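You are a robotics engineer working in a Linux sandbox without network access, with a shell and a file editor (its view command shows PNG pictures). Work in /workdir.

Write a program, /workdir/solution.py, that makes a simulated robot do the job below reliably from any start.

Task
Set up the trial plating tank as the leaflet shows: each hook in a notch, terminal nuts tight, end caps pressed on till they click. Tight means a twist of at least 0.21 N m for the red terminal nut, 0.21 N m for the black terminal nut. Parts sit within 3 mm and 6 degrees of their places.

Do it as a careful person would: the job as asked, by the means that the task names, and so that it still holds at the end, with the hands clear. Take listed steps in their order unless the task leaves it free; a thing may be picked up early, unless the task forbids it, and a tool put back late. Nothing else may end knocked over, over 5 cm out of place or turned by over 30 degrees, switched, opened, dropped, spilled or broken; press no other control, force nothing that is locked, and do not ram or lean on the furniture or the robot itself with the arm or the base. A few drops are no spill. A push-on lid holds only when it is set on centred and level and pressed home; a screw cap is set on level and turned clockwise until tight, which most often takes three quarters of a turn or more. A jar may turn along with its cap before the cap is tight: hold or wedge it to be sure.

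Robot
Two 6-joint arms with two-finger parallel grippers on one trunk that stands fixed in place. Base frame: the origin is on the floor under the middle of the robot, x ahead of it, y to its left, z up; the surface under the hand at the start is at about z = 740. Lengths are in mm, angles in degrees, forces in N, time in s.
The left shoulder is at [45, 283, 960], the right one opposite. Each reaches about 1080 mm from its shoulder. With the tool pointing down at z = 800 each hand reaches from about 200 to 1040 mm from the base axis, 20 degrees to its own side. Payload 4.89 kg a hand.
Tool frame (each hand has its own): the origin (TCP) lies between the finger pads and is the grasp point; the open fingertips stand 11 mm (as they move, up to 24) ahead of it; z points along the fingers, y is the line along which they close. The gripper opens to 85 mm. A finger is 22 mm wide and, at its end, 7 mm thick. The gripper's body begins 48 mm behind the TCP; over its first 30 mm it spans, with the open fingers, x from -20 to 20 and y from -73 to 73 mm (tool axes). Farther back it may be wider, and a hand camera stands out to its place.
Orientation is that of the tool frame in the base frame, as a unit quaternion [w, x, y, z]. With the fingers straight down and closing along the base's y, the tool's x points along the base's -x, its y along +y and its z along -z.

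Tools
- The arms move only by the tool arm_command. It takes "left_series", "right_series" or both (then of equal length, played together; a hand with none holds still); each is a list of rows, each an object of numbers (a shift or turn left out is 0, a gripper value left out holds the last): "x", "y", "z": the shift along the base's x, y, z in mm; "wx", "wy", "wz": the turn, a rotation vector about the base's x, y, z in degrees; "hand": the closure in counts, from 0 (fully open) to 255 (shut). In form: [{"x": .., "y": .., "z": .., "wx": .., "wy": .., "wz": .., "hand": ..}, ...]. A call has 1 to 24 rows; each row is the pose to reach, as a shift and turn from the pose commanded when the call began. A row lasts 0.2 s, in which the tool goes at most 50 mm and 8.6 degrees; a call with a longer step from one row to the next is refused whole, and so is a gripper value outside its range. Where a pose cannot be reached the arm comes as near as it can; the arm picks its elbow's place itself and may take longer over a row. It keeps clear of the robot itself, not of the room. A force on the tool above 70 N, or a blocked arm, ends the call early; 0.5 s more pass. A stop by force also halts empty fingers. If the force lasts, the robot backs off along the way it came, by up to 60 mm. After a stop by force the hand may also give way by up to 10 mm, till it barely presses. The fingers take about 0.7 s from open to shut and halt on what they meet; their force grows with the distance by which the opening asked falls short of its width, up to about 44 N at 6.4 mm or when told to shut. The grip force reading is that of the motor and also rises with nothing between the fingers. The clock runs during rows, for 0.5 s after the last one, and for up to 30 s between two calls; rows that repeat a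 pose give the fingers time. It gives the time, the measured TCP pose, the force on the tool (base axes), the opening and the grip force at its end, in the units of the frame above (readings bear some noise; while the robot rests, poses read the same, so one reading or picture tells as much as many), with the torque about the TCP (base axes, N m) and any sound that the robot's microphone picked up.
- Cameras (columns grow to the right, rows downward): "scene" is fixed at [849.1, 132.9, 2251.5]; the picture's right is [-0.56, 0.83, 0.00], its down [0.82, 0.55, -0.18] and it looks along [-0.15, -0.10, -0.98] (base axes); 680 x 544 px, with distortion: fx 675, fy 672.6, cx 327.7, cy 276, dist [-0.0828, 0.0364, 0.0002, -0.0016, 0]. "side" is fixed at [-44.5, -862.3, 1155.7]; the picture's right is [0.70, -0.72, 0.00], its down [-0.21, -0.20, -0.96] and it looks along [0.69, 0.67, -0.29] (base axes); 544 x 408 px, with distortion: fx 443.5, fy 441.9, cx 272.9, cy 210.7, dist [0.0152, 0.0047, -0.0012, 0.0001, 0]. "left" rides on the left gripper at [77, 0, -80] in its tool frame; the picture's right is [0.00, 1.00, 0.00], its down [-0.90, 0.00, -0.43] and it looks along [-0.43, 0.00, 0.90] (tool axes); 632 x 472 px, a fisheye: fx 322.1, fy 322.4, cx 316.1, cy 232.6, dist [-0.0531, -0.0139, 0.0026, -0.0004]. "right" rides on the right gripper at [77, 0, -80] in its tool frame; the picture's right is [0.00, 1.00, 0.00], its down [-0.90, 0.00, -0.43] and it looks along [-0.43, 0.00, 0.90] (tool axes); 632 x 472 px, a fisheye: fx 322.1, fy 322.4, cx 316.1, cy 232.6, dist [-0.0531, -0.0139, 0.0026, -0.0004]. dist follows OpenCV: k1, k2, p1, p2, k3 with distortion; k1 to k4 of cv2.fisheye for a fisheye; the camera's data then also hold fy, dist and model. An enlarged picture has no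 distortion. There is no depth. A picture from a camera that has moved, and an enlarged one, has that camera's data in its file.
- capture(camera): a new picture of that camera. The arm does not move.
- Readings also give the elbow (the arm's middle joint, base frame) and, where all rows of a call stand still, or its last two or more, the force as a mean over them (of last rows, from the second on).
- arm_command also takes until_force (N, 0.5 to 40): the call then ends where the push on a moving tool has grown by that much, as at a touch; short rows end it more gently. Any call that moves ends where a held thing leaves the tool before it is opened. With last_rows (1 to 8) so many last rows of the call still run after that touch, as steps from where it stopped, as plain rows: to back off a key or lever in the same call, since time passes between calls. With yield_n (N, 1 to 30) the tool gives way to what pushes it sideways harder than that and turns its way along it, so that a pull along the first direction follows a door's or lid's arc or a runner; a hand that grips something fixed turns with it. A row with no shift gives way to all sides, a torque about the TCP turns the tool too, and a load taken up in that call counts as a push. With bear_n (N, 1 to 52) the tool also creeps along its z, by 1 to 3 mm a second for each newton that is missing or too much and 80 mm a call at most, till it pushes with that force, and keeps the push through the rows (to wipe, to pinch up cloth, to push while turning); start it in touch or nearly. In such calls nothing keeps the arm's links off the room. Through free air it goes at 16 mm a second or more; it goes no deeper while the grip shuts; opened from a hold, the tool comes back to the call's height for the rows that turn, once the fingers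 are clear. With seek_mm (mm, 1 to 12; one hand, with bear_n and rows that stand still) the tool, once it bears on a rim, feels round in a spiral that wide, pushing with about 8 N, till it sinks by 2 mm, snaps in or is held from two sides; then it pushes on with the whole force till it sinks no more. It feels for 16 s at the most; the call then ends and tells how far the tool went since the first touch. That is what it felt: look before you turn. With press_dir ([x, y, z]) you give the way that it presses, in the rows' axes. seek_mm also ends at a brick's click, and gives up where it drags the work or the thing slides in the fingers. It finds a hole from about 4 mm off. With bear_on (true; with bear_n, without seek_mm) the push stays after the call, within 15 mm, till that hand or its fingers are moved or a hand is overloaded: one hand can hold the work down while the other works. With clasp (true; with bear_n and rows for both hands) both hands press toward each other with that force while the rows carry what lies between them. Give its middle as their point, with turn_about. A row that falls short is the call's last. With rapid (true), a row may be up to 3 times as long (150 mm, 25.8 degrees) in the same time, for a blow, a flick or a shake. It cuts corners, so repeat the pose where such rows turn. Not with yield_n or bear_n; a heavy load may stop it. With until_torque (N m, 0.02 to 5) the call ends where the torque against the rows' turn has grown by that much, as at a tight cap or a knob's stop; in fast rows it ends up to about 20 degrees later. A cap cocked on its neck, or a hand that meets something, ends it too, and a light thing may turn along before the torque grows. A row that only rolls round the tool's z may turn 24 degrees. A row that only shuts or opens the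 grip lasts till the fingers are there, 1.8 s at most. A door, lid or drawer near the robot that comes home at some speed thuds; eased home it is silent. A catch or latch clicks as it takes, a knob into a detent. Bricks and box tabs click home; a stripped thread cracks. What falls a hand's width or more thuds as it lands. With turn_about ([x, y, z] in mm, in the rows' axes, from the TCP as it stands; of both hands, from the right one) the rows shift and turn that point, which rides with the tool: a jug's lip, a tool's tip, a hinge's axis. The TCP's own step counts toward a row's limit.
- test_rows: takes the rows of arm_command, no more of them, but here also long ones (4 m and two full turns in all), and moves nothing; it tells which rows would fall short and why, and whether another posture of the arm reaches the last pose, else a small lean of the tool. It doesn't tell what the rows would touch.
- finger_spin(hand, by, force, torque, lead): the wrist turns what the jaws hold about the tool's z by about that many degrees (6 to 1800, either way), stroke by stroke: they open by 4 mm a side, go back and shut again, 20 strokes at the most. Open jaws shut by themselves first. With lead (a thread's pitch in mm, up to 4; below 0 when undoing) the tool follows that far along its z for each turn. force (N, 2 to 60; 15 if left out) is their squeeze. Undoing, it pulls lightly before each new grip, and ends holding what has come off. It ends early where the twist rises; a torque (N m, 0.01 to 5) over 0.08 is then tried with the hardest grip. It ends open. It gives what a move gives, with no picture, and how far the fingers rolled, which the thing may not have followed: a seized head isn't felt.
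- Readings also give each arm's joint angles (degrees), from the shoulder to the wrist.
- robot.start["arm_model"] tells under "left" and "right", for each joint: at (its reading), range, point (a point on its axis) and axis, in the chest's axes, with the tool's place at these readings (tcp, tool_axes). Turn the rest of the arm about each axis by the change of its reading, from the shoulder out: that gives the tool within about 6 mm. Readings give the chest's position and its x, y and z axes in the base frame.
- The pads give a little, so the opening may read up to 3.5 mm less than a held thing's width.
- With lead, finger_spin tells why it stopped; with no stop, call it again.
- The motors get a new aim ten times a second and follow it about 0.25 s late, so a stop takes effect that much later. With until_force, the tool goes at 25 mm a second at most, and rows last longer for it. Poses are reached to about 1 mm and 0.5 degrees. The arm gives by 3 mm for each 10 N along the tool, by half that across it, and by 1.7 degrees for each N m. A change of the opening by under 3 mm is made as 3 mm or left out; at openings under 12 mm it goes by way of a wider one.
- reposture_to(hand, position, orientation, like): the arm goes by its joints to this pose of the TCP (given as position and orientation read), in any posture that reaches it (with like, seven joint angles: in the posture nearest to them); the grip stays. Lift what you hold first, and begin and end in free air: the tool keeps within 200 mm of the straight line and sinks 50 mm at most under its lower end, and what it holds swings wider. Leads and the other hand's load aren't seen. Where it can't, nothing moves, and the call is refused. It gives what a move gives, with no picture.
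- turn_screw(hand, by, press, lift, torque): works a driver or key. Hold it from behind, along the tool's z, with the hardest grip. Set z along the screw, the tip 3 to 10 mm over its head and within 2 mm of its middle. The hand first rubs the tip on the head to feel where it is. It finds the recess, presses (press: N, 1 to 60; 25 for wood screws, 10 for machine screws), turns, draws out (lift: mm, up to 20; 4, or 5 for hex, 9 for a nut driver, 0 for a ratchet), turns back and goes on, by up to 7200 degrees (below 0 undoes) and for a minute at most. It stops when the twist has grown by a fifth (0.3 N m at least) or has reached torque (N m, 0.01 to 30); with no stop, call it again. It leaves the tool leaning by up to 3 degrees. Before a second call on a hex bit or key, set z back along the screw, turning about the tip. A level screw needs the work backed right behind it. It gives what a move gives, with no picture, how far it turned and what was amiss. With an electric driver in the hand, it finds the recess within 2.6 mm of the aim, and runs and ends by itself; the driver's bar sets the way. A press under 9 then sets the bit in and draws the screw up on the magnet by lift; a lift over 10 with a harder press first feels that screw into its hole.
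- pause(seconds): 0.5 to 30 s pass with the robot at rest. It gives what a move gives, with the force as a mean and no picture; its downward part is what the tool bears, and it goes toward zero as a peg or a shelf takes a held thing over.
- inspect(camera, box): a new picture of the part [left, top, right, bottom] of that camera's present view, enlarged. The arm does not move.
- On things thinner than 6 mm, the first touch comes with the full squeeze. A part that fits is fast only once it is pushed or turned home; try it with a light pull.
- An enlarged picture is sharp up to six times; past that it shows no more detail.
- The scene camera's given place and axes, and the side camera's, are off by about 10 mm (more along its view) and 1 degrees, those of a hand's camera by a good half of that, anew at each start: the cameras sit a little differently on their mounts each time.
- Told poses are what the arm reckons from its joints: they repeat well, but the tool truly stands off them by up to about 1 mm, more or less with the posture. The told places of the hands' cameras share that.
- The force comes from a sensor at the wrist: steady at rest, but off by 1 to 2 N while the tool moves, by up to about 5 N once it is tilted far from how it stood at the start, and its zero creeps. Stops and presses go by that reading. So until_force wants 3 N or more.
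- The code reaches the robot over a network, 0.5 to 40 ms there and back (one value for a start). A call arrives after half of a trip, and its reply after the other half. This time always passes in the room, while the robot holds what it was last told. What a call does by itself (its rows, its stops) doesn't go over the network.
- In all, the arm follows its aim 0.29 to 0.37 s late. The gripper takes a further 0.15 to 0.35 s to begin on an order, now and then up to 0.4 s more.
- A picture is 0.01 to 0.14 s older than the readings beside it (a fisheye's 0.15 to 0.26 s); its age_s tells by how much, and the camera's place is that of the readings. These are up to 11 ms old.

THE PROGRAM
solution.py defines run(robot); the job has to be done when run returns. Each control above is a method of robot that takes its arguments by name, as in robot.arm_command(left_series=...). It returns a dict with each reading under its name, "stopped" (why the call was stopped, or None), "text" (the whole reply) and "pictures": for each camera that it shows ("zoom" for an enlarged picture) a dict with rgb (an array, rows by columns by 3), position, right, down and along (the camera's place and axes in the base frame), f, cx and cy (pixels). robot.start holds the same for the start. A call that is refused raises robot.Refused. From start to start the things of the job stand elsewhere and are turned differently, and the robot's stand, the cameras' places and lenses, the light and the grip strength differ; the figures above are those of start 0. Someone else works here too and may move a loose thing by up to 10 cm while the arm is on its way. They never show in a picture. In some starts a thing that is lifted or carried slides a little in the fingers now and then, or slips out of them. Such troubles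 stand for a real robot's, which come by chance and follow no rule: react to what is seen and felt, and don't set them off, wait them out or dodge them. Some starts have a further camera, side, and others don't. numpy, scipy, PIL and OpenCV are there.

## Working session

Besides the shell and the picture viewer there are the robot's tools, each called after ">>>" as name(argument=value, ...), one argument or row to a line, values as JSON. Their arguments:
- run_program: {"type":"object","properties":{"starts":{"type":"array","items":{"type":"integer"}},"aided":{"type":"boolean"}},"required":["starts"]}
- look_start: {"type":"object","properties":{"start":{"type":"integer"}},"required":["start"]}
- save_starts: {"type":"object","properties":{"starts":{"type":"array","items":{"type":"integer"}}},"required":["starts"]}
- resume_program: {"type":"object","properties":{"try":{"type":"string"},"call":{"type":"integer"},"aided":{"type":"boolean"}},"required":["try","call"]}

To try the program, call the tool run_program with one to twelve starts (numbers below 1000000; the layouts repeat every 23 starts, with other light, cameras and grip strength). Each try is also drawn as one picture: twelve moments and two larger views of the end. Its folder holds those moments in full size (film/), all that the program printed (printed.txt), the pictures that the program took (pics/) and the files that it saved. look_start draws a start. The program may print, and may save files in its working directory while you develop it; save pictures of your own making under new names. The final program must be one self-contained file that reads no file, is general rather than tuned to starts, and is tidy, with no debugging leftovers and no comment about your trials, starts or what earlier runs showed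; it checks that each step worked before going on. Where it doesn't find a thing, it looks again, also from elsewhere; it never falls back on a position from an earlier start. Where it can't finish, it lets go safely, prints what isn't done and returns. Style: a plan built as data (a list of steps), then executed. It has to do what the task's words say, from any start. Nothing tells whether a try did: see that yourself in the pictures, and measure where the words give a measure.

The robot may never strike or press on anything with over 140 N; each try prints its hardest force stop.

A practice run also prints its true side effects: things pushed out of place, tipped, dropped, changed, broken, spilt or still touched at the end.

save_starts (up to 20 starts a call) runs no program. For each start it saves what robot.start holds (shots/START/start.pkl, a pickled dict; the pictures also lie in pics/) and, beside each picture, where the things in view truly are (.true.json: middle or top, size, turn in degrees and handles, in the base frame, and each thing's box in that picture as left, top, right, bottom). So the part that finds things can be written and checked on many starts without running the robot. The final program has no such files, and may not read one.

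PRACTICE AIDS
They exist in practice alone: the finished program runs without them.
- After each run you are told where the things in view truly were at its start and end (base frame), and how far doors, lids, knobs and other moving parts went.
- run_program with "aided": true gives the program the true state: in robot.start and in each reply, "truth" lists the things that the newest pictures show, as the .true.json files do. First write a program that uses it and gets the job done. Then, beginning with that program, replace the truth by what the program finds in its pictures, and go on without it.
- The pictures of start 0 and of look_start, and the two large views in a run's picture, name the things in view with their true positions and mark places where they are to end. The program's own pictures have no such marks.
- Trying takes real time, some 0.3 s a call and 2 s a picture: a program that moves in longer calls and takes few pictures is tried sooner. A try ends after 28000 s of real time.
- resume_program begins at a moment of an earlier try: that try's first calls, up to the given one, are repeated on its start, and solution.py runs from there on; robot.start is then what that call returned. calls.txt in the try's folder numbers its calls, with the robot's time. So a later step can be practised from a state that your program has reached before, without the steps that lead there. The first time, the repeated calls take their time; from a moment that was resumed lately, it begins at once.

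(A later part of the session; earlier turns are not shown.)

```bash
cd /workdir; cat src/80_work.py
```

```text
# ---------------------------------------------------------------------------------------------
# Carrying the moves out
# ---------------------------------------------------------------------------------------------

MOVES_PER_STEP = 40
NUT_TORQUE, NUT_PITCH = 0.3, 1.25
ENTERED = {"red nut": 11.5, "black nut": 11.5, "cap": 5.5, "panel": 3.5, "anode": 3.5}


def probes(kind, height):
    """Sideways shifts to try when a part is stopped at a height over its seat."""
    if kind in HANGERS:
        return np.outer((0, 1, -1, 2, -2), 1.2 * EY if height > 9 else 2 * EX)
    return np.vstack([0 * EZ, 1.5 * bearing(np.arange(0, 360, 90)), 2.7 * bearing(np.arange(30, 390, 60))])


class Worker:
    def __init__(self, rig, scout):
        self.rig, self.scout, self.world = rig, scout, rig.world
        self.inspector, self.dead_ends, self.hitches, self.unseated = Inspector(rig, scout), 0, 0, 0
        self.actions = {"pick": self.pick, "pass": self.hand_over, "rest": self.put_down, "seat": self.seat, "slide": self.slide}

    @property
    def carrier(self):
        return next((arm for arm in self.rig.arms if arm.held), None)

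    @property
    def displaced(self):
        return [thing for thing in self.world.things if thing.home is not None]

    @property
    def baffled(self):
        """Have so many moves failed that things are hardly as they are thought to be?"""
        return self.hitches >= 4

    @cached_property
    def cramped(self):
        return [part for part in self.world.loose if hemmed_in(self.rig, part)]

    def done(self, step):
        if step is CLEAR:
            return not any(part in self.world.things and not part.rests for part in self.cramped)
        return not self.displaced if step is TIDY else any(thing.seat is step for thing in self.world.things)

    def do(self, step):
        """Make moves until a step is done, and any before it that have come undone. A move that
        fails is mistrusted from then on."""
        trouble, self.dead_ends, self.hitches, moves = "too many moves", 0, 0, 0
        while moves < MOVES_PER_STEP + 8 * self.unseated:
            move, moves = NO_MOVE, moves + 1
            try:
                self.mind_load()
                if self.done(step) and not self.carrier:
                    return
                due = next(one for one in PLAN if one is step or one.kind and not self.done(one))
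                move = uncovering(self.rig, self.next_move(due))
                if move.action:
                    self.actions[move.action](move, due)
            except Setback as setback:
                trouble = setback
                if move.action:
                    move.part.failed.append(move.hold)
                    dropped = self.carrier and not self.carrier.holds
                    self.hitches += 0 if dropped else 2 if move.action == "seat" else 1
        raise Impasse(f"{step.label}: {trouble}")

    def next_move(self, step):
        arm = self.carrier
        if arm:
            seats = arm.firm and arm.held.kind == step.kind and not (self.done(step) or self.world.strays or self.baffled)
            return Planner(self.rig, arm.held, step if seats else None).onward(arm, inverse(arm.grip), arm.width)
        if step is CLEAR:
            part = next(part for part in self.cramped if part in self.world.things and not part.rests)
            move = making_room(self.rig, part)
            if not move.action or len(part.failed) > 5:
                self.cramped.remove(part)
            return move
        if step is TIDY:
            return cheapest(sliding(self.rig, fixture, fixture.home) for fixture in self.displaced)
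        if self.baffled:
            self.hitches = 0
            self.scout.take_stock(step.place)
        parts = [part for part in self.world.loose if part.kind == step.kind]
        for part in parts:
            if part.kind not in SMALL and self.inspector.sits(part.pose, step):
                part.seat = step
                return NO_MOVE
        if self.world.strays:
            parts = self.world.strays
            best = cheapest(fishing(self.rig, part, step) for part in parts)
        else:
            best = cheapest(Planner(self.rig, part, step).picking() for part in parts)
            if best.cost > COSTLY:
                best = next((move for move in (making_room(self.rig, part) for part in parts) if move.action), best)
        if not best.action:
            self.look_again(step.kind, parts)
        return best

    def look_again(self, kind, parts):
        """No move was found: see whether the parts lie otherwise than thought, or find further ones."""
        self.dead_ends += 1
        if self.dead_ends > 3:
            raise Impasse(f"no {kind} can be got at" if parts else f"no further {kind} was found")
        for part in parts:
            self.scout.confirm(part)
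        if kind in self.scout.missing():
            self.scout.search(kind, self.world.tank.middle)

    def mind_load(self):
        """Notice a part that has slipped, and look for it if it has left the fingers."""
        arm = self.carrier
        if arm and not arm.holds:
            part, arm.held = arm.load, None
            arm.back_off()
            arm.spread(WIDE_OPEN)
            self.scout.search(part.kind, part.middle)
        elif arm and abs(arm.opening - arm.width) > 4:
            arm.width, arm.firm = round(arm.opening), False

    def wind_up(self):
        """Put down what is in hand, put back what was slid aside, and take the hands away."""
        with suppress(Impasse):
            self.do(TIDY)
        for arm in 2 * self.rig.arms:
            arm.park()

    # --- taking hold and letting go

    def approach(self, move):
        move.arm.other.park()
        move.arm.spread(move.width + move.gape)
        move.arm.travel(move.part.pose @ move.hold @ shift(z=-STAND_OFF))

    def take(self, move, T):
        """Go in from the stand-off and close the fingers on the part at its pose, or come out again."""
        arm, tool = move.arm, T @ move.hold
        arm.settle(tool @ shift(z=-STAND_OFF))
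        left = arm.creep(tool, 8, 4)
        if (arm.creep(tool, 4, 1) if 1 < left < 8 else left) < 2.5:
            arm.spread(0)
            if (1 if move.skewed else move.width - 3.5) < arm.opening < move.width + 3:
                arm.width = round(arm.opening) if move.skewed else move.width
                return
            arm.spread(move.width + move.gape)
        arm.creep(tool @ shift(z=-STAND_OFF), 15)
        raise Setback(f"the fingers did not get hold of the {move.part.kind}")

    def note_grip(self, move, T):
        """The part that was at this pose is now held, midway between the pads."""
        arm = move.arm
        arm.held, arm.grip, arm.firm = move.part, inverse(arm.pose) @ T, not move.skewed
        arm.grip[1, 3] = inverse(move.hold)[1, 3]

    def let_go(self, arm, gape):
        """Open the fingers and draw them back. Gives the part, which stays where it is."""
        part, arm.held = arm.held, None
        part.pose = arm.pose @ arm.grip
        self.world.things.append(part)
        arm.spread(arm.width + gape)
        arm.back_off()
        return part

    def regauge(self, arm, arms=None, guesses=()):
        """Measure the grip afresh. Tells whether it is as the last move was planned for."""
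        before = arm.load.pose
        views = self.inspector.pictures(arms or self.inspector.post_watcher(arm), arm.load)
        if not self.inspector.gauge(arm, views, guesses):
            arm.firm = False
            return False
        return alike(before, arm.load.pose)

    # --- the moves

    def pick(self, move, step):
        arm, part = move.arm, move.part
        self.approach(move)
        if not self.inspector.sight(arm, part) and not part.confirmed:
            part.confirmed = self.scout.confirm(part)
            return
        part.confirmed = False
        if not alike(part.pose, move.pose, 5, 12):
            return
        try:
            self.take(move, part.pose)
            self.draw_out(move, step)
        except Setback:
            if not arm.held:
                self.scout.confirm(part)
            raise
        if arm.held and (move.skewed or not self.inspector.unshifted(arm)):
            self.regauge(arm, guesses=[arm.load.pose @ squared(move.hold, arm.width)])

    def draw_out(self, move, step):
        """Take the gripped part along its way out; if it sticks, put it back. A cap that sticks on
        its peg is fast, and a nut that sticks on its post has only to be tightened."""
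        arm, part = move.arm, move.part
        self.world.things.remove(part)
        self.note_grip(move, part.pose)
        if part.seat:
            self.unfasten(arm)
        way = [arm.pose]
        for corner in moved(way[0], move.way_out):
            if arm.creep(corner, 12) > 4:
                for T in way[::-1]:
                    arm.creep(T, 8)
                fast = part.kind in SMALL and part.kind == step.kind and self.inspector.on_post(part, step)
                if fast and part.kind in NUTS:
                    self.tighten(arm, part.pose, 0)
                self.let_go(arm, GAPE if fast else move.gape)
                if not fast:
                    raise Setback(f"the {part.kind} did not come free")
                part.pose, part.seat = self.world.tank.pose @ shift(*step.place), step
                return
            way.append(corner)

    def unfasten(self, arm):
        """Free the gripped part of its seat: a cap is pulled off and a nut unscrewed."""
        arm.held.seat, self.unseated = None, min(self.unseated + 1, 30)
        if arm.held.kind == "cap":
            arm.creep(moved(arm.pose, 25 * EZ), 40, 2)
        for _ in range(4 if arm.held.kind in NUTS else 0):
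            self.rig.call("finger_spin", hand=arm.name, by=-1050, force=40, torque=1, lead=-NUT_PITCH)
            if arm.opening < arm.width + 1:
                break
        arm.spread(0)

    def hand_over(self, move, step):
        taker, giver = move.arm, move.arm.other
        taker.spread(move.width + GAPE)
        giver.travel(move.pose @ inverse(giver.grip))
        taker.travel(move.pose @ move.hold @ shift(z=-STAND_OFF))
        if self.regauge(giver, [giver, taker]):
            T = giver.load.pose
            self.take(move, T)
            self.note_grip(move, T)
            giver.held = None
            giver.spread(giver.width + GAPE)
            giver.back_off()

    def put_down(self, move, step):
        arm = move.arm
        arm.other.park()
        arm.travel(moved(move.pose, 60 * EZ) @ move.hold)
        if arm.firm and not self.inspector.unshifted(arm) and not self.regauge(arm):
            return
        arm.other.park()
        if arm.creep(moved(move.pose, 10 * EZ) @ move.hold, 5) < 3:
            arm.creep(moved(move.pose, -6 * EZ) @ move.hold, 4, 1.5)
        part = self.let_go(arm, GAPE)
        part.failed, part.rests = [], part.rests + 1
        self.scout.confirm(part)

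    def slide(self, move, step):
        arm, fixture = move.arm, move.part
        self.approach(move)
        try:
            self.take(move, fixture.pose)
            grip = inverse(arm.pose) @ fixture.pose
            fixture.home = fixture.pose if fixture.home is None else fixture.home
            with suppress(Setback):
                arm.creep(move.pose @ inverse(grip), 40 if fixture.kind == "tank" else 25, 4)
            arm.relax()
            self.world.carry(fixture, pose(fixture.pose[:3, :3], [*(arm.pose @ grip)[:2, 3], fixture.pose[2, 3]]))
            arm.spread(move.width + move.gape)
            arm.back_off()
        finally:
            self.scout.relocate(fixture)
        if alike(fixture.pose, fixture.home, 20, 10):
            fixture.home = None
        for part in self.world.loose:
            if (part.kind == step.kind or step is CLEAR and part in self.cramped) and fixture.distance(part.middle)[0] < 160:
                self.scout.confirm(part)

    def seat(self, move, step):
        arm, part, spot = move.arm, move.part, move.pose[:3, 3]
        hover, tool = moved(move.pose, (step.entry + HOVER) * EZ), move.pose @ move.hold
        arm.travel(hover @ move.hold)
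        self.rig.heard, rolls = "", tool @ turn(EZ, np.arange(0, 360 if step.kind in NUTS else 1, 60))
        arm.claims = [*rolls[arm.reaches(rolls)], tool @ shift(z=-STAND_OFF), moved(tool, step.entry / 2 * EZ)]
        try:
            arms = self.inspector.post_watcher(arm, spot)
            seat = self.aim(arm, arms, move.pose, step)
            if seat is not None and step.kind in HANGERS:
                for height in (step.entry, 27):
                    arm.creep(moved(seat, height * EZ + 5 * seat[:3, 1]) @ inverse(arm.grip), 6)
                seat = self.aim(arm, arms, move.pose, step)
            if seat is not None:
                seat = self.insert(arm, seat @ shift(y=-0.5 * (step.kind in HANGERS)), step, move.drop)
                self.finish(arm, arms, seat, move.pose, step)
        finally:
            arm.claims = []
            if arm.held and arm.holds and arm.load.pose[2, 3] < hover[2, 3] - 10:
                arm.creep(moved(arm.pose, (hover[2, 3] - arm.load.pose[2, 3]) * EZ), 15)

    # --- seating

    def aim(self, arm, arms, seat, step):
        """Measure the part in hand and its seat. Gives the pose that this arm has to bring the
        part to, or None if things have shifted so that the move must be planned anew."""
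        tank, before = self.world.tank, arm.load.pose
        views = self.inspector.pictures(arms, arm.load, seat[:3, 3])
        drift = self.inspector.align(views, self.inspector.base(step), seat[:3, 3])
        if drift is None:
            self.scout.relocate(tank)
            return None
        if differ(drift @ seat, seat)[0] > 3:
            self.world.carry(tank, drift @ tank.pose)
            return None
        arm.firm = self.inspector.gauge(arm, views)
        if not (arm.firm and alike(before, arm.load.pose)):
            return None
        if step.kind in SMALL and not self.inspector.verify(self.inspector.bar_at(step), views):
            return None
        if step.kind in SMALL:
            arm.grip = pose(frame(-EZ, arm.grip[:3, 0]), arm.grip[:3, 3])
        return drift @ seat

    def lower(self, arm, seat, step, drop):
        """Let the part straight down over a seat till it touches. Gives its height then."""
        hold, heights, bottom = inverse(arm.grip), [arm.load.pose[2, 3] - seat[2, 3]], drop or -2.5
        arm.settle(moved(seat, heights[0] * EZ) @ hold)
        while heights[-1] > bottom:
            near = heights[-1] < 24 or step.kind in INSTRUMENTS and -22 < heights[-1] - step.entry < 8
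            heights.append(max(bottom, heights[-1] - (1.5 if near else 5)))
        arm.feel(moved(seat, np.outer(heights, EZ)) @ hold, 5)
        return arm.load.pose[2, 3] - seat[2, 3]

    def insert(self, arm, seat, step, drop):
        """Bring the part down into its seat, feeling round where it is stopped. Gives the seat as felt."""
        height, entered = self.lower(arm, seat, step, drop), max(ENTERED.get(step.kind, 6), drop + 1.5)
        while height > entered:
            for aside in probes(step.kind, height):
                arm.line(moved(arm.pose, (seat[2, 3] + height + 4 - arm.load.pose[2, 3]) * EZ))
                reached = self.lower(arm, seat @ shift(*aside), step, drop)
                if reached < max(height - 3, entered):
                    seat, height = seat @ shift(*aside), reached
                    break
            else:
                arm.creep(moved(arm.pose, 30 * EZ), 15)
                raise Setback(f"the {step.kind} does not go into its seat")
        return seat

    def finish(self, arm, arms, felt, seat, step):
        """Fasten the part if need be, let go of it and check it."""
        if step.kind in NUTS:
            self.tighten(arm, felt, 1200)
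        part = self.let_go(arm, GAPE if step.kind in NUTS else 10)
        if step.kind == "cap" and not self.press_home(arm, felt):
            self.scout.confirm(part)
            raise Setback("the cap did not click")
        part.pose, part.seat, part.failed, arm.claims = seat, step, [], []
        if step.kind not in SMALL:
            self.inspector.verify(part, self.inspector.pictures(arms, part, seat[:3, 3]))

    def tighten(self, arm, seat, least):
        """Screw the nut down till the twist is reached, with the tool on the post's axis from the
        second stroke on. If that takes less than the least turn, it is cocked and is taken off again."""
        turn_made = 0
        for by in (150, 1050, 1050, 1050, 1050):
            reply = self.rig.call("finger_spin", hand=arm.name, by=by, force=20, torque=NUT_TORQUE, lead=NUT_PITCH)
            turn_made += reply["fingers rolled"]
            if "torque asked for" in (reply["stopped"] or ""):
                break
            arm.settle(pose(arm.pose[:3, :3], [*seat[:2, 3], arm.pose[2, 3]]), 0.6)
        else:
            self.scout.confirm(self.let_go(arm, GAPE))
            raise Setback("the nut did not get tight")
        if turn_made < least:
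            self.rig.call("finger_spin", hand=arm.name, by=-turn_made - 360, force=30, lead=-NUT_PITCH)
            raise Setback("the nut went on askew")

    def press_home(self, arm, seat):
        """Press on the cap with the shut fingertips. Tells whether it has clicked."""
        above = arm.pose
        top = pose(above[:3, :3], seat[:3, 3] + EZ * (SHAPES["cap"].bounds[1, 2] + finger_reach(0)))
        arm.spread(0)
        arm.creep(moved(top, 7 * EZ), 5)
        for force in (28, 40):
            arm.creep(moved(top, -16 * EZ), force, 1)
            arm.follow(between(arm.pose, moved(arm.pose, 5 * EZ)))
            if "snap" in self.rig.heard:
                break
        arm.follow(between(arm.pose, above, 30))
        return "snap" in self.rig.heard
```

```bash
cd /workdir; cat src/60_scout.py src/30_world.py src/90_job.py
```

```text
# ---------------------------------------------------------------------------------------------
# Looking: the overview, close looks, and the search for what is missing
# ---------------------------------------------------------------------------------------------

OVERVIEW = {  # the camera's place, the spot of the bench that it looks at, its heading
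    "right": [((420, -200, 1200), (560, -150), 0), ((330, -100, 1200), (330, -100), 0),
              ((380, -20, 1170), (600, -130), -20), ((560, 50, 1230), (680, -120), -60),
              ((620, -150, 1250), (760, -200), -30), ((710, -100, 1260), (880, -170), -20),
              ((750, -330, 1260), (920, -380), 0), ((740, -430, 1260), (900, -620), -30),
              ((740, -620, 1260), (890, -540), 30), ((600, -680, 1220), (880, -620), 10),
              ((620, -620, 1220), (720, -450), 80), ((420, -620, 1170), (600, -420), 60),
              ((560, -480, 1220), (490, -340), 100), ((440, -620, 1200), (330, -600), 100),
              ((520, -720, 1220), (520, -680), 20), ((330, -500, 1200), (350, -620), -20),
              ((400, -500, 1220), (500, -480), 0), ((350, -380, 1170), (600, -330), 30),
              ((450, -300, 1170), (820, -150), 10), ((600, -380, 1250), (760, -400), 0),
              ((480, -330, 1200), (620, -500), -45), ((600, -280, 1220), (480, -280), -70),
              ((330, -250, 1200), (330, -400), -60)],
    "left": [((420, 200, 1200), (560, 200), 0), ((330, 250, 1200), (330, 100), -40), ((380, 20, 1170), (620, 130), 20),
             ((560, -50, 1230), (700, 120), 60), ((560, 160, 1220), (490, 20), -100), ((450, 200, 1170), (820, 50), -10),
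             ((620, 150, 1250), (760, 200), 30), ((720, 130, 1260), (870, 130), 20), ((720, 330, 1260), (880, 500), 40),
             ((600, 380, 1250), (760, 330), 0), ((760, 560, 1260), (880, 480), -20), ((620, 600, 1220), (740, 350), -80),
             ((560, 520, 1220), (430, 430), -100), ((520, 650, 1220), (520, 560), -20), ((420, 620, 1170), (620, 380), -60),
             ((330, 480, 1200), (430, 480), 0), ((420, 420, 1200), (350, 420), -40), ((350, 380, 1170), (600, 330), -30),
             ((400, 250, 1200), (400, 450), 70)],
}
UNSEEN = Shape([box((200, 1500), 1500, (0, 900)), box((800, 1500), 1500, (0, 1000)), box((880, 1500), 1500, (0, 1120))],
               grain=900)
LIKELY, SURE, CONFIRMED = 0.44, 0.57, 0.46


def disc(middle, radius):
    return middle + np.vstack([radius * bearing(np.arange(0, 360, 30)), radius / 2 * bearing(np.arange(15, 360, 60)), [0 * EZ]])


class Scout:
    def __init__(self, rig):
        self.rig, self.world, self.combed = rig, rig.world, []

    def missing(self):
        known = [thing.kind for thing in self.world.things] + [arm.held.kind for arm in self.rig.arms if arm.held]
        counts = {kind: count - known.count(kind) for kind, count in STOCK.items()}
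        return {kind: count for kind, count in counts.items() if count > 0}

    def overview(self, astray=0.0):
        """Pictures of the whole bench, from places that may be that far from the usual ones."""
        views = []
        for arm in self.rig.arms:
            arm.other.park()
            for eye, spot, way in OVERVIEW[arm.name]:
                aside = self.rig.random.uniform(-astray, astray, (2, 3)) * (1, 1, 0)
                with suppress(Setback):
                    arm.travel(arm.aimed(eye + aside[0], (*spot, BENCH) + aside[1], way, 17))
                    views.append(arm.picture())
        return views

    def survey(self):
        """Calibrate the cameras and find everything."""
        self.world.things = [Thing("unseen", UNSEEN, np.eye(4))]
        views = self.overview()
        calibrate(self.rig.arms, views)
        self.world.things = []
        finder = Finder(self.world, views)
        for kind in FIXTURES[:-1]:
            finder.find(kind, 1, LIKELY)
        if not self.world.all("tank"):
            raise Setback("the tank was not found")
        found = self.harvest(finder, LIKELY)
        finder.find("cradle", 1, LIKELY - 0.05)
        self.note_clutter(finder)
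        self.sift(finder, found)
        self.follow_up(finder)
        self.note_clutter(finder)

    def harvest(self, finder, least):
        """Find what is missing in these views; what was found may account for what hid another."""
        found = []
        while True:
            new = [thing for kind, count in self.missing().items() if kind not in FIXTURES
                   for thing in finder.find(kind, count, least)]
            found += new
            if not any(thing.kind in HANGERS for thing in new):
                return found

    def note_clutter(self, finder):
        """Take strong lines that nothing accounts for as the tops of other things; tall ones reach to the wall."""
        lines, weights = finder.unexplained(400)
        points, whose = along_lines(lines, 5)
        height, gap = points[:, 2] - self.world.top, self.world.gaps(points, 0, far=200, bench=False, clutter=False)
        apart = (np.abs(points[:, 1] - self.world.tank.middle[1]) > 330) & (gap > 45)
        apart &= (height < 55) | (points[:, 0] > self.world.wall - 330)
        least = np.where(apart, 3.2, np.where(height < 30, 6, 20))
        points = points[(height > 3) & (gap > 9) & (weights[whose] > least)]
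        tall = points[points[:, 2] > self.world.top + 40]
        tall = tall[self.world.gaps(tall, 0, far=60, bench=False, clutter=False) > 45]
        cells = np.unique((tall // 12).astype(int), axis=0) * 12 + 6
        backs = [np.array([x, y, z]) + (back, 0, -drop) for x, y, z in cells for drop in np.arange(0, z - self.world.top, 20)
                 for back in (range(0, 200, 25) if x > self.world.wall - 260 else (0,))]
        self.world.clutter = cKDTree(np.vstack([points, np.unique(np.array(backs).reshape(-1, 3) // 8, axis=0) * 8 + 4]))

    def sift(self, finder, found):
        """Look closely at doubtful finds; where one proves false, the next best gets its turn."""
        for _ in range(4):
            doubtful = sorted((thing for thing in found if thing.score < SURE), key=lambda thing: thing.score)
            if all([self.confirm(thing) for thing in doubtful if thing.score < SURE]):
                return
            found = self.harvest(finder, LIKELY)

    def follow_up(self, finder, wanted=None):
        """Look closely at the likeliest places for what is still missing."""
        x, y = np.meshgrid(np.arange(self.world.front + 20, self.world.wall - 10, 20), np.arange(-760, 560, 20))
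        cells = np.c_[x.ravel(), y.ravel(), np.full(x.size, self.world.top + 14)]
        cells = cells[self.world.gaps(cells, 0, bench=False, clutter=False) > 1]
        for shelf in self.world.all("shelf"):
            under = apply(inverse(shelf.pose), cells)
            cells = cells[(under[:, 0] < 60) | (np.abs(under[:, 1]) > 215)]
        blind = np.clip(1 - sum(view.sees(cells, self.world.things) for view in finder.views) / 7, 0.02, 1)
        around = cdist(cells, cells) < 75
        for _ in range(14):
            kinds = [kind for kind in self.missing() if kind not in FIXTURES and wanted in (None, kind)]
            if not kinds:
                self.combed = []
                return
            lines, weights = finder.lines
            points, whose = along_lines(lines, 5)
            hints = [(points, np.minimum(weights[whose], 8) / 12 * (points[:, 2] < self.world.top + 120))]
            hints += [(spot[None], 14 / (2 + rank)) for kind in kinds if kind in SMALL
                      for rank, spot in enumerate(finder.spots(SPOTS[kind])[:4])]
            signs = sum(((cdist(cells[:, :2], p[:, :2]) < 14) * w).sum(1) for p, w in hints)
            kin = [group for group in (HANGERS + SMALL + ("rack",), INSTRUMENTS + BARS + ("stand",))
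                   if set(group) & set(kinds)]
            kin = np.array([thing.middle for thing in self.world.all("tank", *sum(kin, ()))])
            unvisited = 0.12 ** (cdist(cells, np.reshape(self.combed, (-1, 3))) < 85).sum(1)
            promise = (blind + np.minimum(signs, 3)) * unvisited * np.exp(-cdist(cells, kin).min(1) / 130)
            near = around[(around @ promise).argmax()]
            place = np.average(cells[near], 0, promise[near] + 1e-9)
            self.combed.append(place)
            self.comb(place, 85, cells[near][np.argsort(-promise[near])[:24]])

    def comb(self, place, radius, points=None, views=()):
        """Look at a place from all sides and find what is missing there."""
        ring = disc(place, radius)
        views = list(views) + self.look(ring if points is None else points, 6, ring, views)
        found = self.harvest(Finder(self.world, views), CONFIRMED) if len(views) > 2 else []
        for thing in found:
            if thing.score < SURE - 0.05 and norm(thing.middle - place) > 20:
                self.confirm(thing, False)

    def search(self, kind, place):
        """Find a lost part again: round the place, else in the tank, else over the whole bench."""
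        self.comb(np.array([place[0], place[1], self.world.top + 14]), 140)
        if kind in self.missing():
            floor = apply(self.world.tank.pose, [(x, y, 22) for x in range(-105, 106, 35) for y in range(-85, 81, 33)])
            self.comb(floor.mean(0), 125, floor, self.look(floor, 7, disc(floor.mean(0), 125)))
        if kind in self.missing():
            finder = Finder(self.world, self.overview(50))
            self.sift(finder, self.harvest(finder, LIKELY))
            self.follow_up(finder, kind)

    def take_stock(self, place):
        """See where the tank and all loose parts are; those that are gone may be in the way at this place of the tank."""
        self.relocate(self.world.tank)
        for part in self.world.loose:
            self.confirm(part, False)
        if set(self.missing()) - set(FIXTURES):
            self.comb(apply(self.world.tank.pose, place), 110)

    def confirm(self, thing, comb=True):
        """Look closely at a thing and mend its pose; if it is not there, forget it and look round."""
        points = apply(thing.pose, thing.shape.points)
        frame_points = np.vstack([points, disc(thing.middle, 45)])
        views, points = [], points[::max(1, len(points) // 40)]
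        for count in (3, 2):
            views += self.look(points, count, frame_points, views, (thing,))
            best = Finder(self.world, views).best_twin([thing.kind], thing.pose, (thing,))
            if best.score > CONFIRMED + 0.05 * (count == 3):
                thing.pose, thing.score = best.pose, best.score
                self.refresh(views, thing)
                return True
        self.world.things.remove(thing)
        if comb:
            self.comb(np.array([*thing.middle[:2], self.world.top + 14]), 110, None, views)
        return False

    def refresh(self, views, but):
        """Mend the poses of the rack and of other loose things where these views show them well."""
        finder = Finder(self.world, views)
        for thing in self.world.all("rack") + self.world.loose:
            points, share = apply(thing.pose, thing.shape.points[::7]), 0.25 if thing.kind == "rack" else 0.6
            if thing is not but and sum(view.sees(points, self.world.without(thing)).mean() > share for view in views) > 2:
                better = finder.tested(thing.kind, thing.pose, thing.kind == "rack", (thing,))
                if better.score > SURE - 0.05:
                    thing.pose, thing.score = better.pose, better.score

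    def relocate(self, fixture):
        """Find a fixture again that may have shifted."""
        points = apply(fixture.pose, fixture.shape.points[::len(fixture.shape.points) // 60])
        finder = Finder(self.world, self.look(points, 5, np.vstack([points, disc(fixture.middle, 170)]), (), (fixture,)))
        found = [finder.tested(fixture.kind, finder.tested(fixture.kind, fixture.pose, True, [fixture]).pose, False, [fixture])]
        if found[0].score < LIKELY:
            with self.world.supposing([fixture, *self.world.riders(fixture)]):
                found = finder.find(fixture.kind, 1, LIKELY - 0.1)
        if not found:
            raise Setback(f"the {fixture.kind} was not found again")
        T = found[0].pose
        self.world.carry(fixture, T @ turn(EZ, 180) if fixture.kind == "rack" and T[:3, 0] @ fixture.pose[:3, 0] < 0 else T)

    def viewpoints(self, arm, points, frame_points, count, earlier, skip=(), hand=None):
        """Tool poses from which an arm's camera sees the points from sides other than those of the
        earlier eyes, and their worth. The other arm's hand may be in the way, and stay there."""
        target = (frame_points.min(0) + frame_points.max(0)) / 2
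        ways = np.array([bearing(a) * np.sin(t) + EZ * np.cos(t) for t in np.radians((9, 24, 40, 56))
                         for a in np.arange(0, 360, 60 if t < 0.2 else 24)])
        nearest = max(230, 2.3 * norm(frame_points - target).max())
        eyes = np.vstack([target + ways * (nearest + further) for further in (0, 100, 220)])
        poses = arm.aimed(eyes[:, None], target, np.arange(0, 360, 45))
        q = arm.joints(poses)
        usable = np.isfinite(q[..., 0]) & (poses[..., 2, 2] < -0.45)
        others = [thing for thing in self.world.without(*skip)
                  if thing.kind in FIXTURES + ("leaflet",) or norm(thing.middle - target) < thing.shape.radius + 70]
        seen = np.ones((len(eyes), len(points)), bool)
        for other in others + [hand] * bool(hand):
            local = inverse(other.pose)
            seen &= ~other.shape.hides(np.tile(apply(local, points), (len(eyes), 1)),
                                       np.repeat(apply(local, eyes), len(points), 0)).reshape(seen.shape)
        ways, need = unit(eyes - target), np.ones(len(points))
        merit = (nearest / norm(eyes - target)) ** 0.6 * (0.7 + 0.3 * ways[:, 2])
        for eye in earlier:
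            merit *= np.clip(np.sin(np.radians(angle_between(ways, eye - target))) / (0.9 if hand else 0.57), 0.1, 1)
        chosen, worth, last = [], 0, arm.angles
        while len(chosen) < count and usable.any():
            gain = merit * (seen @ need + 0.01) * usable.any(1)
            k = gain.argmax()
            options = np.nonzero(usable[k])[0]
            gap = arm.clearance(q[k, options], bool(arm.other.held)) - 10 * bool(hand)
            usable[k] = False
            if gap.max() > 18:
                effort = norm((q[k, options] - last) * (1, 1, 1, 1, 1, 0.7)) + 1e3 * (gap < 18) - 4 * gap
                chosen.append(poses[k, options[effort.argmin()]])
                last, worth, need = q[k, options[effort.argmin()]], worth + gain[k], need * np.where(seen[k], 0.65, 1)
                merit *= np.clip(angle_between(ways, ways[k]) / 35, 0.1, 1)
        return chosen, worth

    def look(self, points, count, frame_points=None, earlier=(), skip=()):
        """Pictures of the points from different sides, with the frame's points in them."""
        frame_points = points if frame_points is None else frame_points
        plans = [(arm, *self.viewpoints(arm, points, frame_points, count, [view.eye for view in earlier], skip))
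                 for arm in self.rig.arms if not arm.held]
        arm, poses, _ = max(plans, key=lambda plan: plan[2] * (1 if plan[0].parked else 1.15))
        views = []
        while poses:
            with suppress(Setback):
                arm.travel(poses.pop(int(norm(arm.joints(np.array(poses)) - arm.angles).argmin())))
                views.append(arm.picture(frame_points))
        return views


# ---------------------------------------------------------------------------------------------
# What is known of the bench, for keeping clear of it
# ---------------------------------------------------------------------------------------------

class World:
    """The bench top, the things found on it, and clutter: points on whatever else stands there."""

    def __init__(self):
        self.top, self.things, self.clutter = BENCH, [], None

    def all(self, *kinds):
        return [thing for thing in self.things if thing.kind in kinds]

    @property
    def tank(self):
        return self.all("tank")[0]

    @property
    def wall(self):
        shelves = self.all("shelf")
        return shelves[0].pose[0, 3] + 225 if shelves else self.tank.middle[0] + 400

    @property
    def front(self):
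        """Where the bench ends toward the robot."""
        return self.wall - BENCH_DEPTH

    def in_tank(self, point, height=DECK - 15):
        return bool((np.abs(apply(inverse(self.tank.pose), point)) < (118, 96, height)).all())

    @property
    def strays(self):
        """The loose parts that lie in the tank or on it."""
        places = {part: np.abs(apply(inverse(self.tank.pose), part.middle)) for part in self.loose}
        return [part for part, (x, y, z) in places.items() if self.in_tank(part.middle) or x < 170 and y < 125 and z > DECK - 15]

    def burdens(self, part):
        """The loose parts that lie on a part and would be lifted with it."""
        lifted = part.skin + np.outer((3, 6, 9, 12), EZ)[:, None]
        gaps = {other: other.distance(part.skin).min() for other in self.loose if other is not part}
        return [other for other, gap in gaps.items() if gap < 4 and other.distance(lifted).min() < min(gap, 0) - 0.7]

    def perilous(self, points):
        """From which points a falling part might go into the tank, bounce far, or miss the bench."""
        local = apply(inverse(self.tank.pose), points)
        return (np.abs(local[..., :2] - (0, -20)) < (145, 115)).all(-1) | (local[..., 2] > 290) | (points[..., 0] < self.front + 80)

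    def without(self, *things):
        return [thing for thing in self.things if thing not in things]

    @property
    def loose(self):
        return [thing for thing in self.all(*STOCK) if thing.kind not in FIXTURES and not thing.seat]

    def riders(self, fixture):
        """What goes along when a fixture is slid."""
        seated = [thing for thing in self.things if thing.seat and fixture.kind == "tank"]
        return seated + [part for part in self.loose if fixture.distance(part.skin).min() < 3 and (
            np.abs(apply(inverse(fixture.pose), part.middle)[:2]) < fixture.shape.bounds[1, :2]).all()]

    def carry(self, fixture, T):
        """Give a fixture a new pose, and its riders with it."""
        change = T @ inverse(fixture.pose)
        for thing in [fixture, *self.riders(fixture)]:
            thing.pose = change @ thing.pose

    @contextmanager
    def supposing(self, gone=()):
        """Think some things away for a while; any change of poses meanwhile is undone too."""
        things, poses = self.things, [thing.pose for thing in self.things]
        self.things = self.without(*gone)
        try:
            yield
        finally:
            self.things = things
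            for thing, T in zip(things, poses):
                thing.pose = T

    def gaps(self, centres, radii, skip=(), far=30.0, bench=True, clutter=True):
        """Distance (far at most) from each ball to the nearest obstacle."""
        points = centres.reshape(-1, 3).astype(np.float32)
        sizes = np.broadcast_to(radii, centres.shape[:-1]).ravel().astype(np.float32)
        gap = np.minimum(points[:, 2] - self.top - sizes, far) if bench else np.full(len(points), float(far))
        if not len(points):
            return gap.reshape(centres.shape[:-1])
        low, high = (points - sizes[:, None]).min(0) - far, (points + sizes[:, None]).max(0) + far
        for thing in self.without(*skip):
            half = np.abs(thing.pose[:3, :3]) @ (thing.shape.bounds[1] - thing.shape.middle)
            middle = thing.middle
            if (middle - half > high).any() or (middle + half < low).any():
                continue
            near = np.nonzero(np.abs(points[:, 2] - middle[2]) < half[2] + sizes + far)[0]
            near = near[(np.abs(points[near, :2] - middle[:2]) < half[:2] + sizes[near, None] + far).all(1)]
            if len(near):
                gap[near] = np.minimum(gap[near], thing.distance(points[near]) - sizes[near])
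        if clutter and self.clutter is not None:
            distance = self.clutter.query(points, distance_upper_bound=far + sizes.max())[0]
            gap = np.minimum(gap, distance - sizes)
        return gap.reshape(centres.shape[:-1])

    def clearance(self, centres, radii, skip=(), far=30.0, **options):
        return self.gaps(centres, radii, skip, far, **options).min(-1, initial=far)

    def snags(self, centres, radii):
        """Which sets of balls touch clutter."""
        return self.clearance(centres, radii, self.things, 1, bench=False) < 0


# ---------------------------------------------------------------------------------------------
# The job, in the leaflet's order
# ---------------------------------------------------------------------------------------------

ON_BAR, IN_NOTCH = DECK + BAR_END, DECK + 10.7
CLEAR = Step("parts that lie too near the tank moved into the open while it is empty")
TIDY = Step("whatever was slid aside back in its place")
PLAN = [
    CLEAR,
    TIDY,
    Step("heater in its hole", "heater", (-70, HOLE_Y, DECK)),
    Step("thermometer in its hole", "thermometer", (0, HOLE_Y, DECK)),
    Step("air pipe in its hole", "air pipe", (70, HOLE_Y, DECK)),
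    Step("front anode bar", "anode bar", (0, FRONT_Y, DECK)),
    Step("cathode bar", "cathode bar", (0, MIDDLE_Y, DECK)),
    Step("back anode bar", "anode bar", (0, BACK_Y, DECK)),
    Step("front red nut", "red nut", (POST_X, FRONT_Y, ON_BAR)),
    Step("black nut", "black nut", (-POST_X, MIDDLE_Y, ON_BAR)),
    Step("back red nut", "red nut", (POST_X, BACK_Y, ON_BAR)),
    Step("front end cap", "cap", (-POST_X, FRONT_Y, ON_BAR)),
    Step("middle end cap", "cap", (POST_X, MIDDLE_Y, ON_BAR)),
    Step("back end cap", "cap", (-POST_X, BACK_Y, ON_BAR)),
    *(Step(f"panel at {x} mm", "panel", (x, MIDDLE_Y, IN_NOTCH)) for x in (-60, 0, 60)),
    *(Step(f"{name} anode at {x} mm", "anode", (x, y, IN_NOTCH))
      for name, y in (("front", FRONT_Y), ("back", BACK_Y)) for x in (-40, 40)),
    TIDY,
]


def run(robot):
    rig = Rig(robot)
    scout = Scout(rig)
    worker = Worker(rig, scout)
    try:
        scout.survey()
        for _ in range(3):
            for step in PLAN:
                worker.do(step)
            worker.inspector.review()
            if all(map(worker.done, PLAN)):
                break
    except (Setback, Impasse) as trouble:
        print(f"Stopped early: {trouble}.")
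    worker.wind_up()
    left = [step.label for step in PLAN[2:] if not worker.done(step)]
    print(f"Not done: {', '.join(left)}." if left else "The tank is set up.")
```

```bash
cd /workdir; cat src/75_room.py src/78_inspect.py
```

```text
# ---------------------------------------------------------------------------------------------
# Making room for a part that lies too cramped for a plain grip
# ---------------------------------------------------------------------------------------------

HANDLES = {  # where the fingertips go to pinch a fixture from above, the line of closing, the width
    "rack": [((x, y, 103), EY, 14) for x in (0, -45, 45) for y in (-33, 33)] + [((x, 0, 100), EX, 10) for x in (-113, 113)],
    "tank": [((0, -101.4, 106), EY, 5.8), ((0, 81.1, 113), EY, 47.1), ((-126, 0.7, 113), EX, 38), ((126, 0.7, 113), EX, 38)],
}
FAIR, COSTLY, SLIDE_COST = 10.0, 16.0, 3.0


def sliding(rig, fixture, goal):
    """The best way to slide a fixture to a pose. It had better not sweep anything along."""
    world, way, best = rig.world, goal[:3, 3] - fixture.pose[:3, 3], NO_MOVE
    riders, poses = world.riders(fixture), between(fixture.pose, goal, 10)
    skin, skip = apply(poses, fixture.shape.surface(4)), [fixture, *riders]
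    if (world.clearance(skin, 0, [*skip, *world.loose], 5, bench=False, clutter=False).min() < 2
            or skin[-1, :, 0].min() < min(max(300, world.front + 20), fixture.skin[:, 0].min() - 1) and goal is not fixture.home):
        return NO_MOVE
    swept = sum(fixture.shape.distance(apply(inverse(poses), part.skin)).min() < min(fixture.distance(part.skin).min(), 1) - 1.5
                for part in world.loose if part not in riders)
    cost = SLIDE_COST + norm(way) / 100 + 3 * swept + 5 * world.snags(skin, 3).any() + (fixture.kind == "tank")
    for (tip, axis, width), flip, arm in itertools.product(HANDLES[fixture.kind], SIDES, rig.arms):
        hold = pose(frame(-EZ, cross(flip * axis, -EZ)), tip + EZ * finger_reach(width))
        effort = (strain(arm, fixture.pose[None] @ hold, width + 10, None, [fixture])[0]
                  + strain(arm, poses @ hold, width + 10, None, [*skip, *world.loose]).max()
                  + 5 * (1 - abs(unit(way) @ fixture.pose[:3, :3] @ axis)) + norm(cross(hold[:3, 3], axis)[2:]) / 100)
        best = cheapest([best, Move(cost + effort, "slide", fixture, arm, goal, hold, width, 10)])
    return best


def taking_out(rig, part):
    """The best way to pick a part up just to put it down in the open."""
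    move = Planner(rig, part).picking()
    return move if move.cost < FAIR else cheapest([move, Planner(rig, part, skewed=True).picking()])


def hemmed_in(rig, part):
    """Is a part so near the tank that it cannot be got at, whatever else is taken away?"""
    with rig.world.supposing([other for other in rig.world.loose if other is not part]):
        return rig.world.tank.distance(part.skin).min() < 70 and taking_out(rig, part).cost >= FAIR


def sliding_clear(rig, part, neighbours):
    """The best way to slide the rack or the tank so that a part can be got at, its neighbours aside."""
    world, best = rig.world, NO_MOVE
    slides = [sliding(rig, fixture, fixture.pose @ shift(*distance * way)) for fixture in world.all(*HANDLES)
              if fixture.distance(part.middle)[0] < 300 for way in bearing(np.arange(0, 360, 90)) for distance in (60, 110, 160)]
    for skewed in (False, True):
        for slide in sorted(slides, key=lambda move: move.cost):
            if slide.cost + REST_COST + 2 * skewed < best.cost:
                with world.supposing(neighbours):
                    world.carry(slide.part, slide.pose)
                    after = Planner(rig, part, skewed=skewed).picking().cost
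                best = cheapest([best, replace(slide, cost=slide.cost + after)])
    return best


def making_room(rig, part, waiting=()):
    """The best next move to get a cramped part into the open: take it with a skewed grip, take a
    neighbour away, or slide a fixture. The waiting parts are those that this one is in the way of."""
    world, best = rig.world, taking_out(rig, part)
    if best.cost < FAIR:
        return best
    gaps = {other: other.distance(part.skin).min() for other in world.loose if other is not part and other not in waiting}
    neighbours = sorted((other for other in gaps if gaps[other] < 90), key=gaps.get)
    if neighbours:
        with world.supposing(neighbours):
            alone = taking_out(rig, part).cost
        if alone < best.cost - 1:
            for other in neighbours:
                move = making_room(rig, other, (*waiting, part))
                if move.action:
                    return move
    slide = sliding_clear(rig, part, neighbours)
    return slide if slide.cost < best.cost + 1 else best


def uncovering(rig, move, waiting=()):
    """The move, unless its part has another lying on it: then the one that takes that away."""
    for other in rig.world.burdens(move.part) if move.action == "pick" else ():
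        first = NO_MOVE if other in waiting else taking_out(rig, other)
        if first.cost < COSTLY:
            return uncovering(rig, first, (*waiting, move.part))
    return move


def fishing(rig, part, step):
    """The best next move to get a part out of the tank or off it. What bars the way is taken off, the last first."""
    move = Planner(rig, part, step if part.kind == step.kind else None).picking()
    move = move if move.action else taking_out(rig, part)
    covers = [thing for one in PLAN[::-1] for thing in rig.world.all(*BARS, *SMALL, *HANGERS) if thing.seat is one]
    if move.action or not covers:
        return move
    with rig.world.supposing(covers):
        worthwhile = taking_out(rig, part).action
    return Planner(rig, covers[0]).picking() if worthwhile else NO_MOVE


# ---------------------------------------------------------------------------------------------
# Measuring parts in the fingers and in their seats
# ---------------------------------------------------------------------------------------------

ON_BENCH, LEVEL = (4, 4, 0.7, 1, 1, 5), (4, 4, 0.05, 0.01, 0.01, 1)
CLOSING_IN, PLAIN = (2, 1.2, 0.7, 0.5), 0.33


def some_points(thing, count=40):
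    return apply(thing.pose, thing.shape.points[::max(1, len(thing.shape.points) // count)])


def slips(part, pads, views, others):
    """The likeliest poses that a part may have slid and swung to between the pads."""
    steps, thin = np.arange(-12, 13, 3), max(1, len(part.shape.points) // 60)
    shifts = np.array([(x, 0, z) for x in steps for z in steps if np.hypot(x, z) < 13]) @ pads[:3, :3].T
    swings = np.arange(-30, 31, 10) if part.kind in SMALL else np.arange(-60, 61, 4)
    swung, found = pads @ turn(EY, swings) @ inverse(pads) @ part.pose, np.zeros((len(swings), len(shifts)))
    for (k, T), view in itertools.product(enumerate(swung), views):
        points, tangents = visible_edges(part.shape, T, view, others, thin)
        inner = view.holds(apply(T, points), 60)
        found[k] += np.nan_to_num(glance(points[inner], tangents[inner], moved(T, shifts), view, 1.8)) / (1 + 10 / (inner.sum() + 0.1))
    return distinct(moved(swung[:, None], shifts).reshape(-1, 4, 4)[np.argsort(-found.ravel())], part.shape, 4)


class Inspector:
    """A hand's own camera tells little along its line of sight, so the other hand's looks on from the side."""

    def __init__(self, rig, scout):
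        self.rig, self.scout, self.world = rig, scout, rig.world

    def sight(self, arm, part):
        """Is a part still where it was seen? Mends its pose."""
        view = arm.picture(some_points(part), 30)
        T, tally = fit(part.shape, part.pose, [view], self.world.without(part), CLOSING_IN, ON_BENCH)
        there = support(tally) > PLAIN and norm(apply(T, part.shape.middle) - part.middle) < 3
        part.pose = rolled(part.kind, T, [view], self.world.without(part)) if there else part.pose
        return there

    def unshifted(self, arm):
        """Does the part sit in the fingers as it did, as far as the hand's own camera can tell?"""
        part, view = arm.load, arm.picture(some_points(arm.load), 30)
        T, tally = fit(part.shape, part.pose, [view], self.world.things, CLOSING_IN, (2, 0.7, 1, 1, 3, 1), arm.pose[:3, :3])
        return support(tally) > 0.4 and alike(T, part.pose)

    def post_watcher(self, arm, spot=None):
        """Send the other arm to see the part in this one's hand, and a spot too. Gives the arms that see it."""
        points = frame_points = some_points(arm.load)
        if spot is not None:
            points, frame_points = (np.vstack([points, disc(spot + 2 * EZ, radius)]) for radius in (15, 50))
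        own_eye = (arm.pose @ arm.mount)[:3, 3]
        for T in self.scout.viewpoints(arm.other, points, frame_points, 2, [own_eye], (), arm.hand)[0]:
            with suppress(Setback):
                arm.other.travel(T)
                return [arm, arm.other]
        arm.other.park()
        return [arm]

    def pictures(self, arms, part, spot=None):
        points = some_points(part) if spot is None else np.vstack([some_points(part), disc(spot, 45)])
        return [arm.picture(points, 30) for arm in arms]

    def gauge(self, arm, views, guesses=()):
        """Measure how the part sits in the fingers. Tells whether it was seen."""
        part, others, pads = arm.load, self.world.things, arm.pose @ shift(z=finger_reach(arm.width) - 5)
        slack = (4, 0.7, 4, 1.5, 3, 1.5) if part.kind in SMALL else (8, 1, 8, 10, 20, 10)
        slack = slack if len(views) > 1 else (2, 0.7, 1, 1, 4, 1)
        mirrored = twins(part.kind, part.pose)[1:2] if part.kind in HANGERS and len(views) > 1 else ()
        found = [fit(part.shape, T, views, others, CLOSING_IN, slack, pads[:3, :3], pads[:3, 3])
                 for T in (part.pose, *guesses, *mirrored, *slips(part, pads, views, others))]
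        scores = [support(tally) - 0.04 * bool(k) for k, (_, tally) in enumerate(found)]
        if max(scores) > PLAIN:
            arm.grip = inverse(arm.pose) @ rolled(part.kind, found[np.argmax(scores)][0], views, others)
        return max(scores) > PLAIN

    def bar_at(self, step):
        return next((bar for bar in self.world.all(*BARS) if bar.seat and bar.seat.place[1] == step.place[1]), None)

    def base(self, step):
        """What the seat of a step is measured from."""
        return step.kind in HANGERS and self.bar_at(step) or self.world.tank

    def align(self, views, base, spot):
        """Make the views agree with the first about where a base stands, round a spot. Gives how far
        that is from where it was thought to be, or None if it is not seen."""
        others = self.world.without(base) + [arm.load for arm in self.rig.arms if arm.held]
        T, tally = fit(base.shape, base.pose, views, others, (2.5, 1.5, 0.8, 0.5), LEVEL, pivot=spot)
        if support(tally) < PLAIN:
            return None
        seen = [fit(base.shape, T, [view], others, CLOSING_IN[1:], (1, 1, 0.05, 0.01, 0.01, 0.1), pivot=spot)[0] for view in views]
        for view, its in zip(views, seen):
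            view.pose = seen[0] @ inverse(its) @ view.pose
        return seen[0] @ inverse(base.pose)

    def sits(self, T, step):
        """Is this pose of a part well within what is allowed for the place of a step?"""
        local = inverse(self.world.tank.pose @ shift(*step.place)) @ T
        angle = angle_between(local[:3, 2], EZ) if len(step.turns) > 2 else min(differ(local, turn(EZ, a))[1] for a in step.turns)
        return norm(local[:3, 3]) < 2.6 and angle < 5

    def on_post(self, part, step):
        local = inverse(self.world.tank.pose @ shift(*step.place)) @ part.pose
        return norm(local[:2, 3]) < 3 and local[2, 3] < (4 if part.kind == "cap" else 10) and local[2, 2] > 0.99

    def shows_seated(self, part, views):
        drift = self.align(views, self.base(part.seat), part.pose[:3, 3])
        if drift is None:
            return False
        T, tally = fit(part.shape, drift @ part.pose, views, self.world.without(part), CLOSING_IN, (3, 3, 3, 3, 3, 8),
                       pivot=part.pose[:3, 3])
        T = rolled(part.kind, T, views, self.world.without(part))
        return support(tally) > PLAIN - 0.05 and self.sits(inverse(drift) @ T, part.seat)

    def verify(self, part, views):
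        """Is a part in its seat? Looks from further sides if these views leave a doubt; if amiss, it counts as loose."""
        if not self.shows_seated(part, views):
            frame_points = np.vstack([some_points(part), disc(part.pose[:3, 3], 50)])
            if not self.shows_seated(part, self.scout.look(some_points(part), 4, frame_points, (), (part,))):
                part.seat = None
                self.scout.confirm(part)
        return bool(part.seat)

    def review(self):
        """Check again all that merely hangs or stands in its seat."""
        parts = [part for part in self.world.all(*INSTRUMENTS, *HANGERS) if part.seat]
        tops = np.array([apply(part.pose, (0, 0, part.shape.bounds[1, 2])) for part in parts])
        views = self.scout.look(tops + EZ, 4, some_points(self.world.tank))
        for part in parts:
            self.verify(part, views)
```

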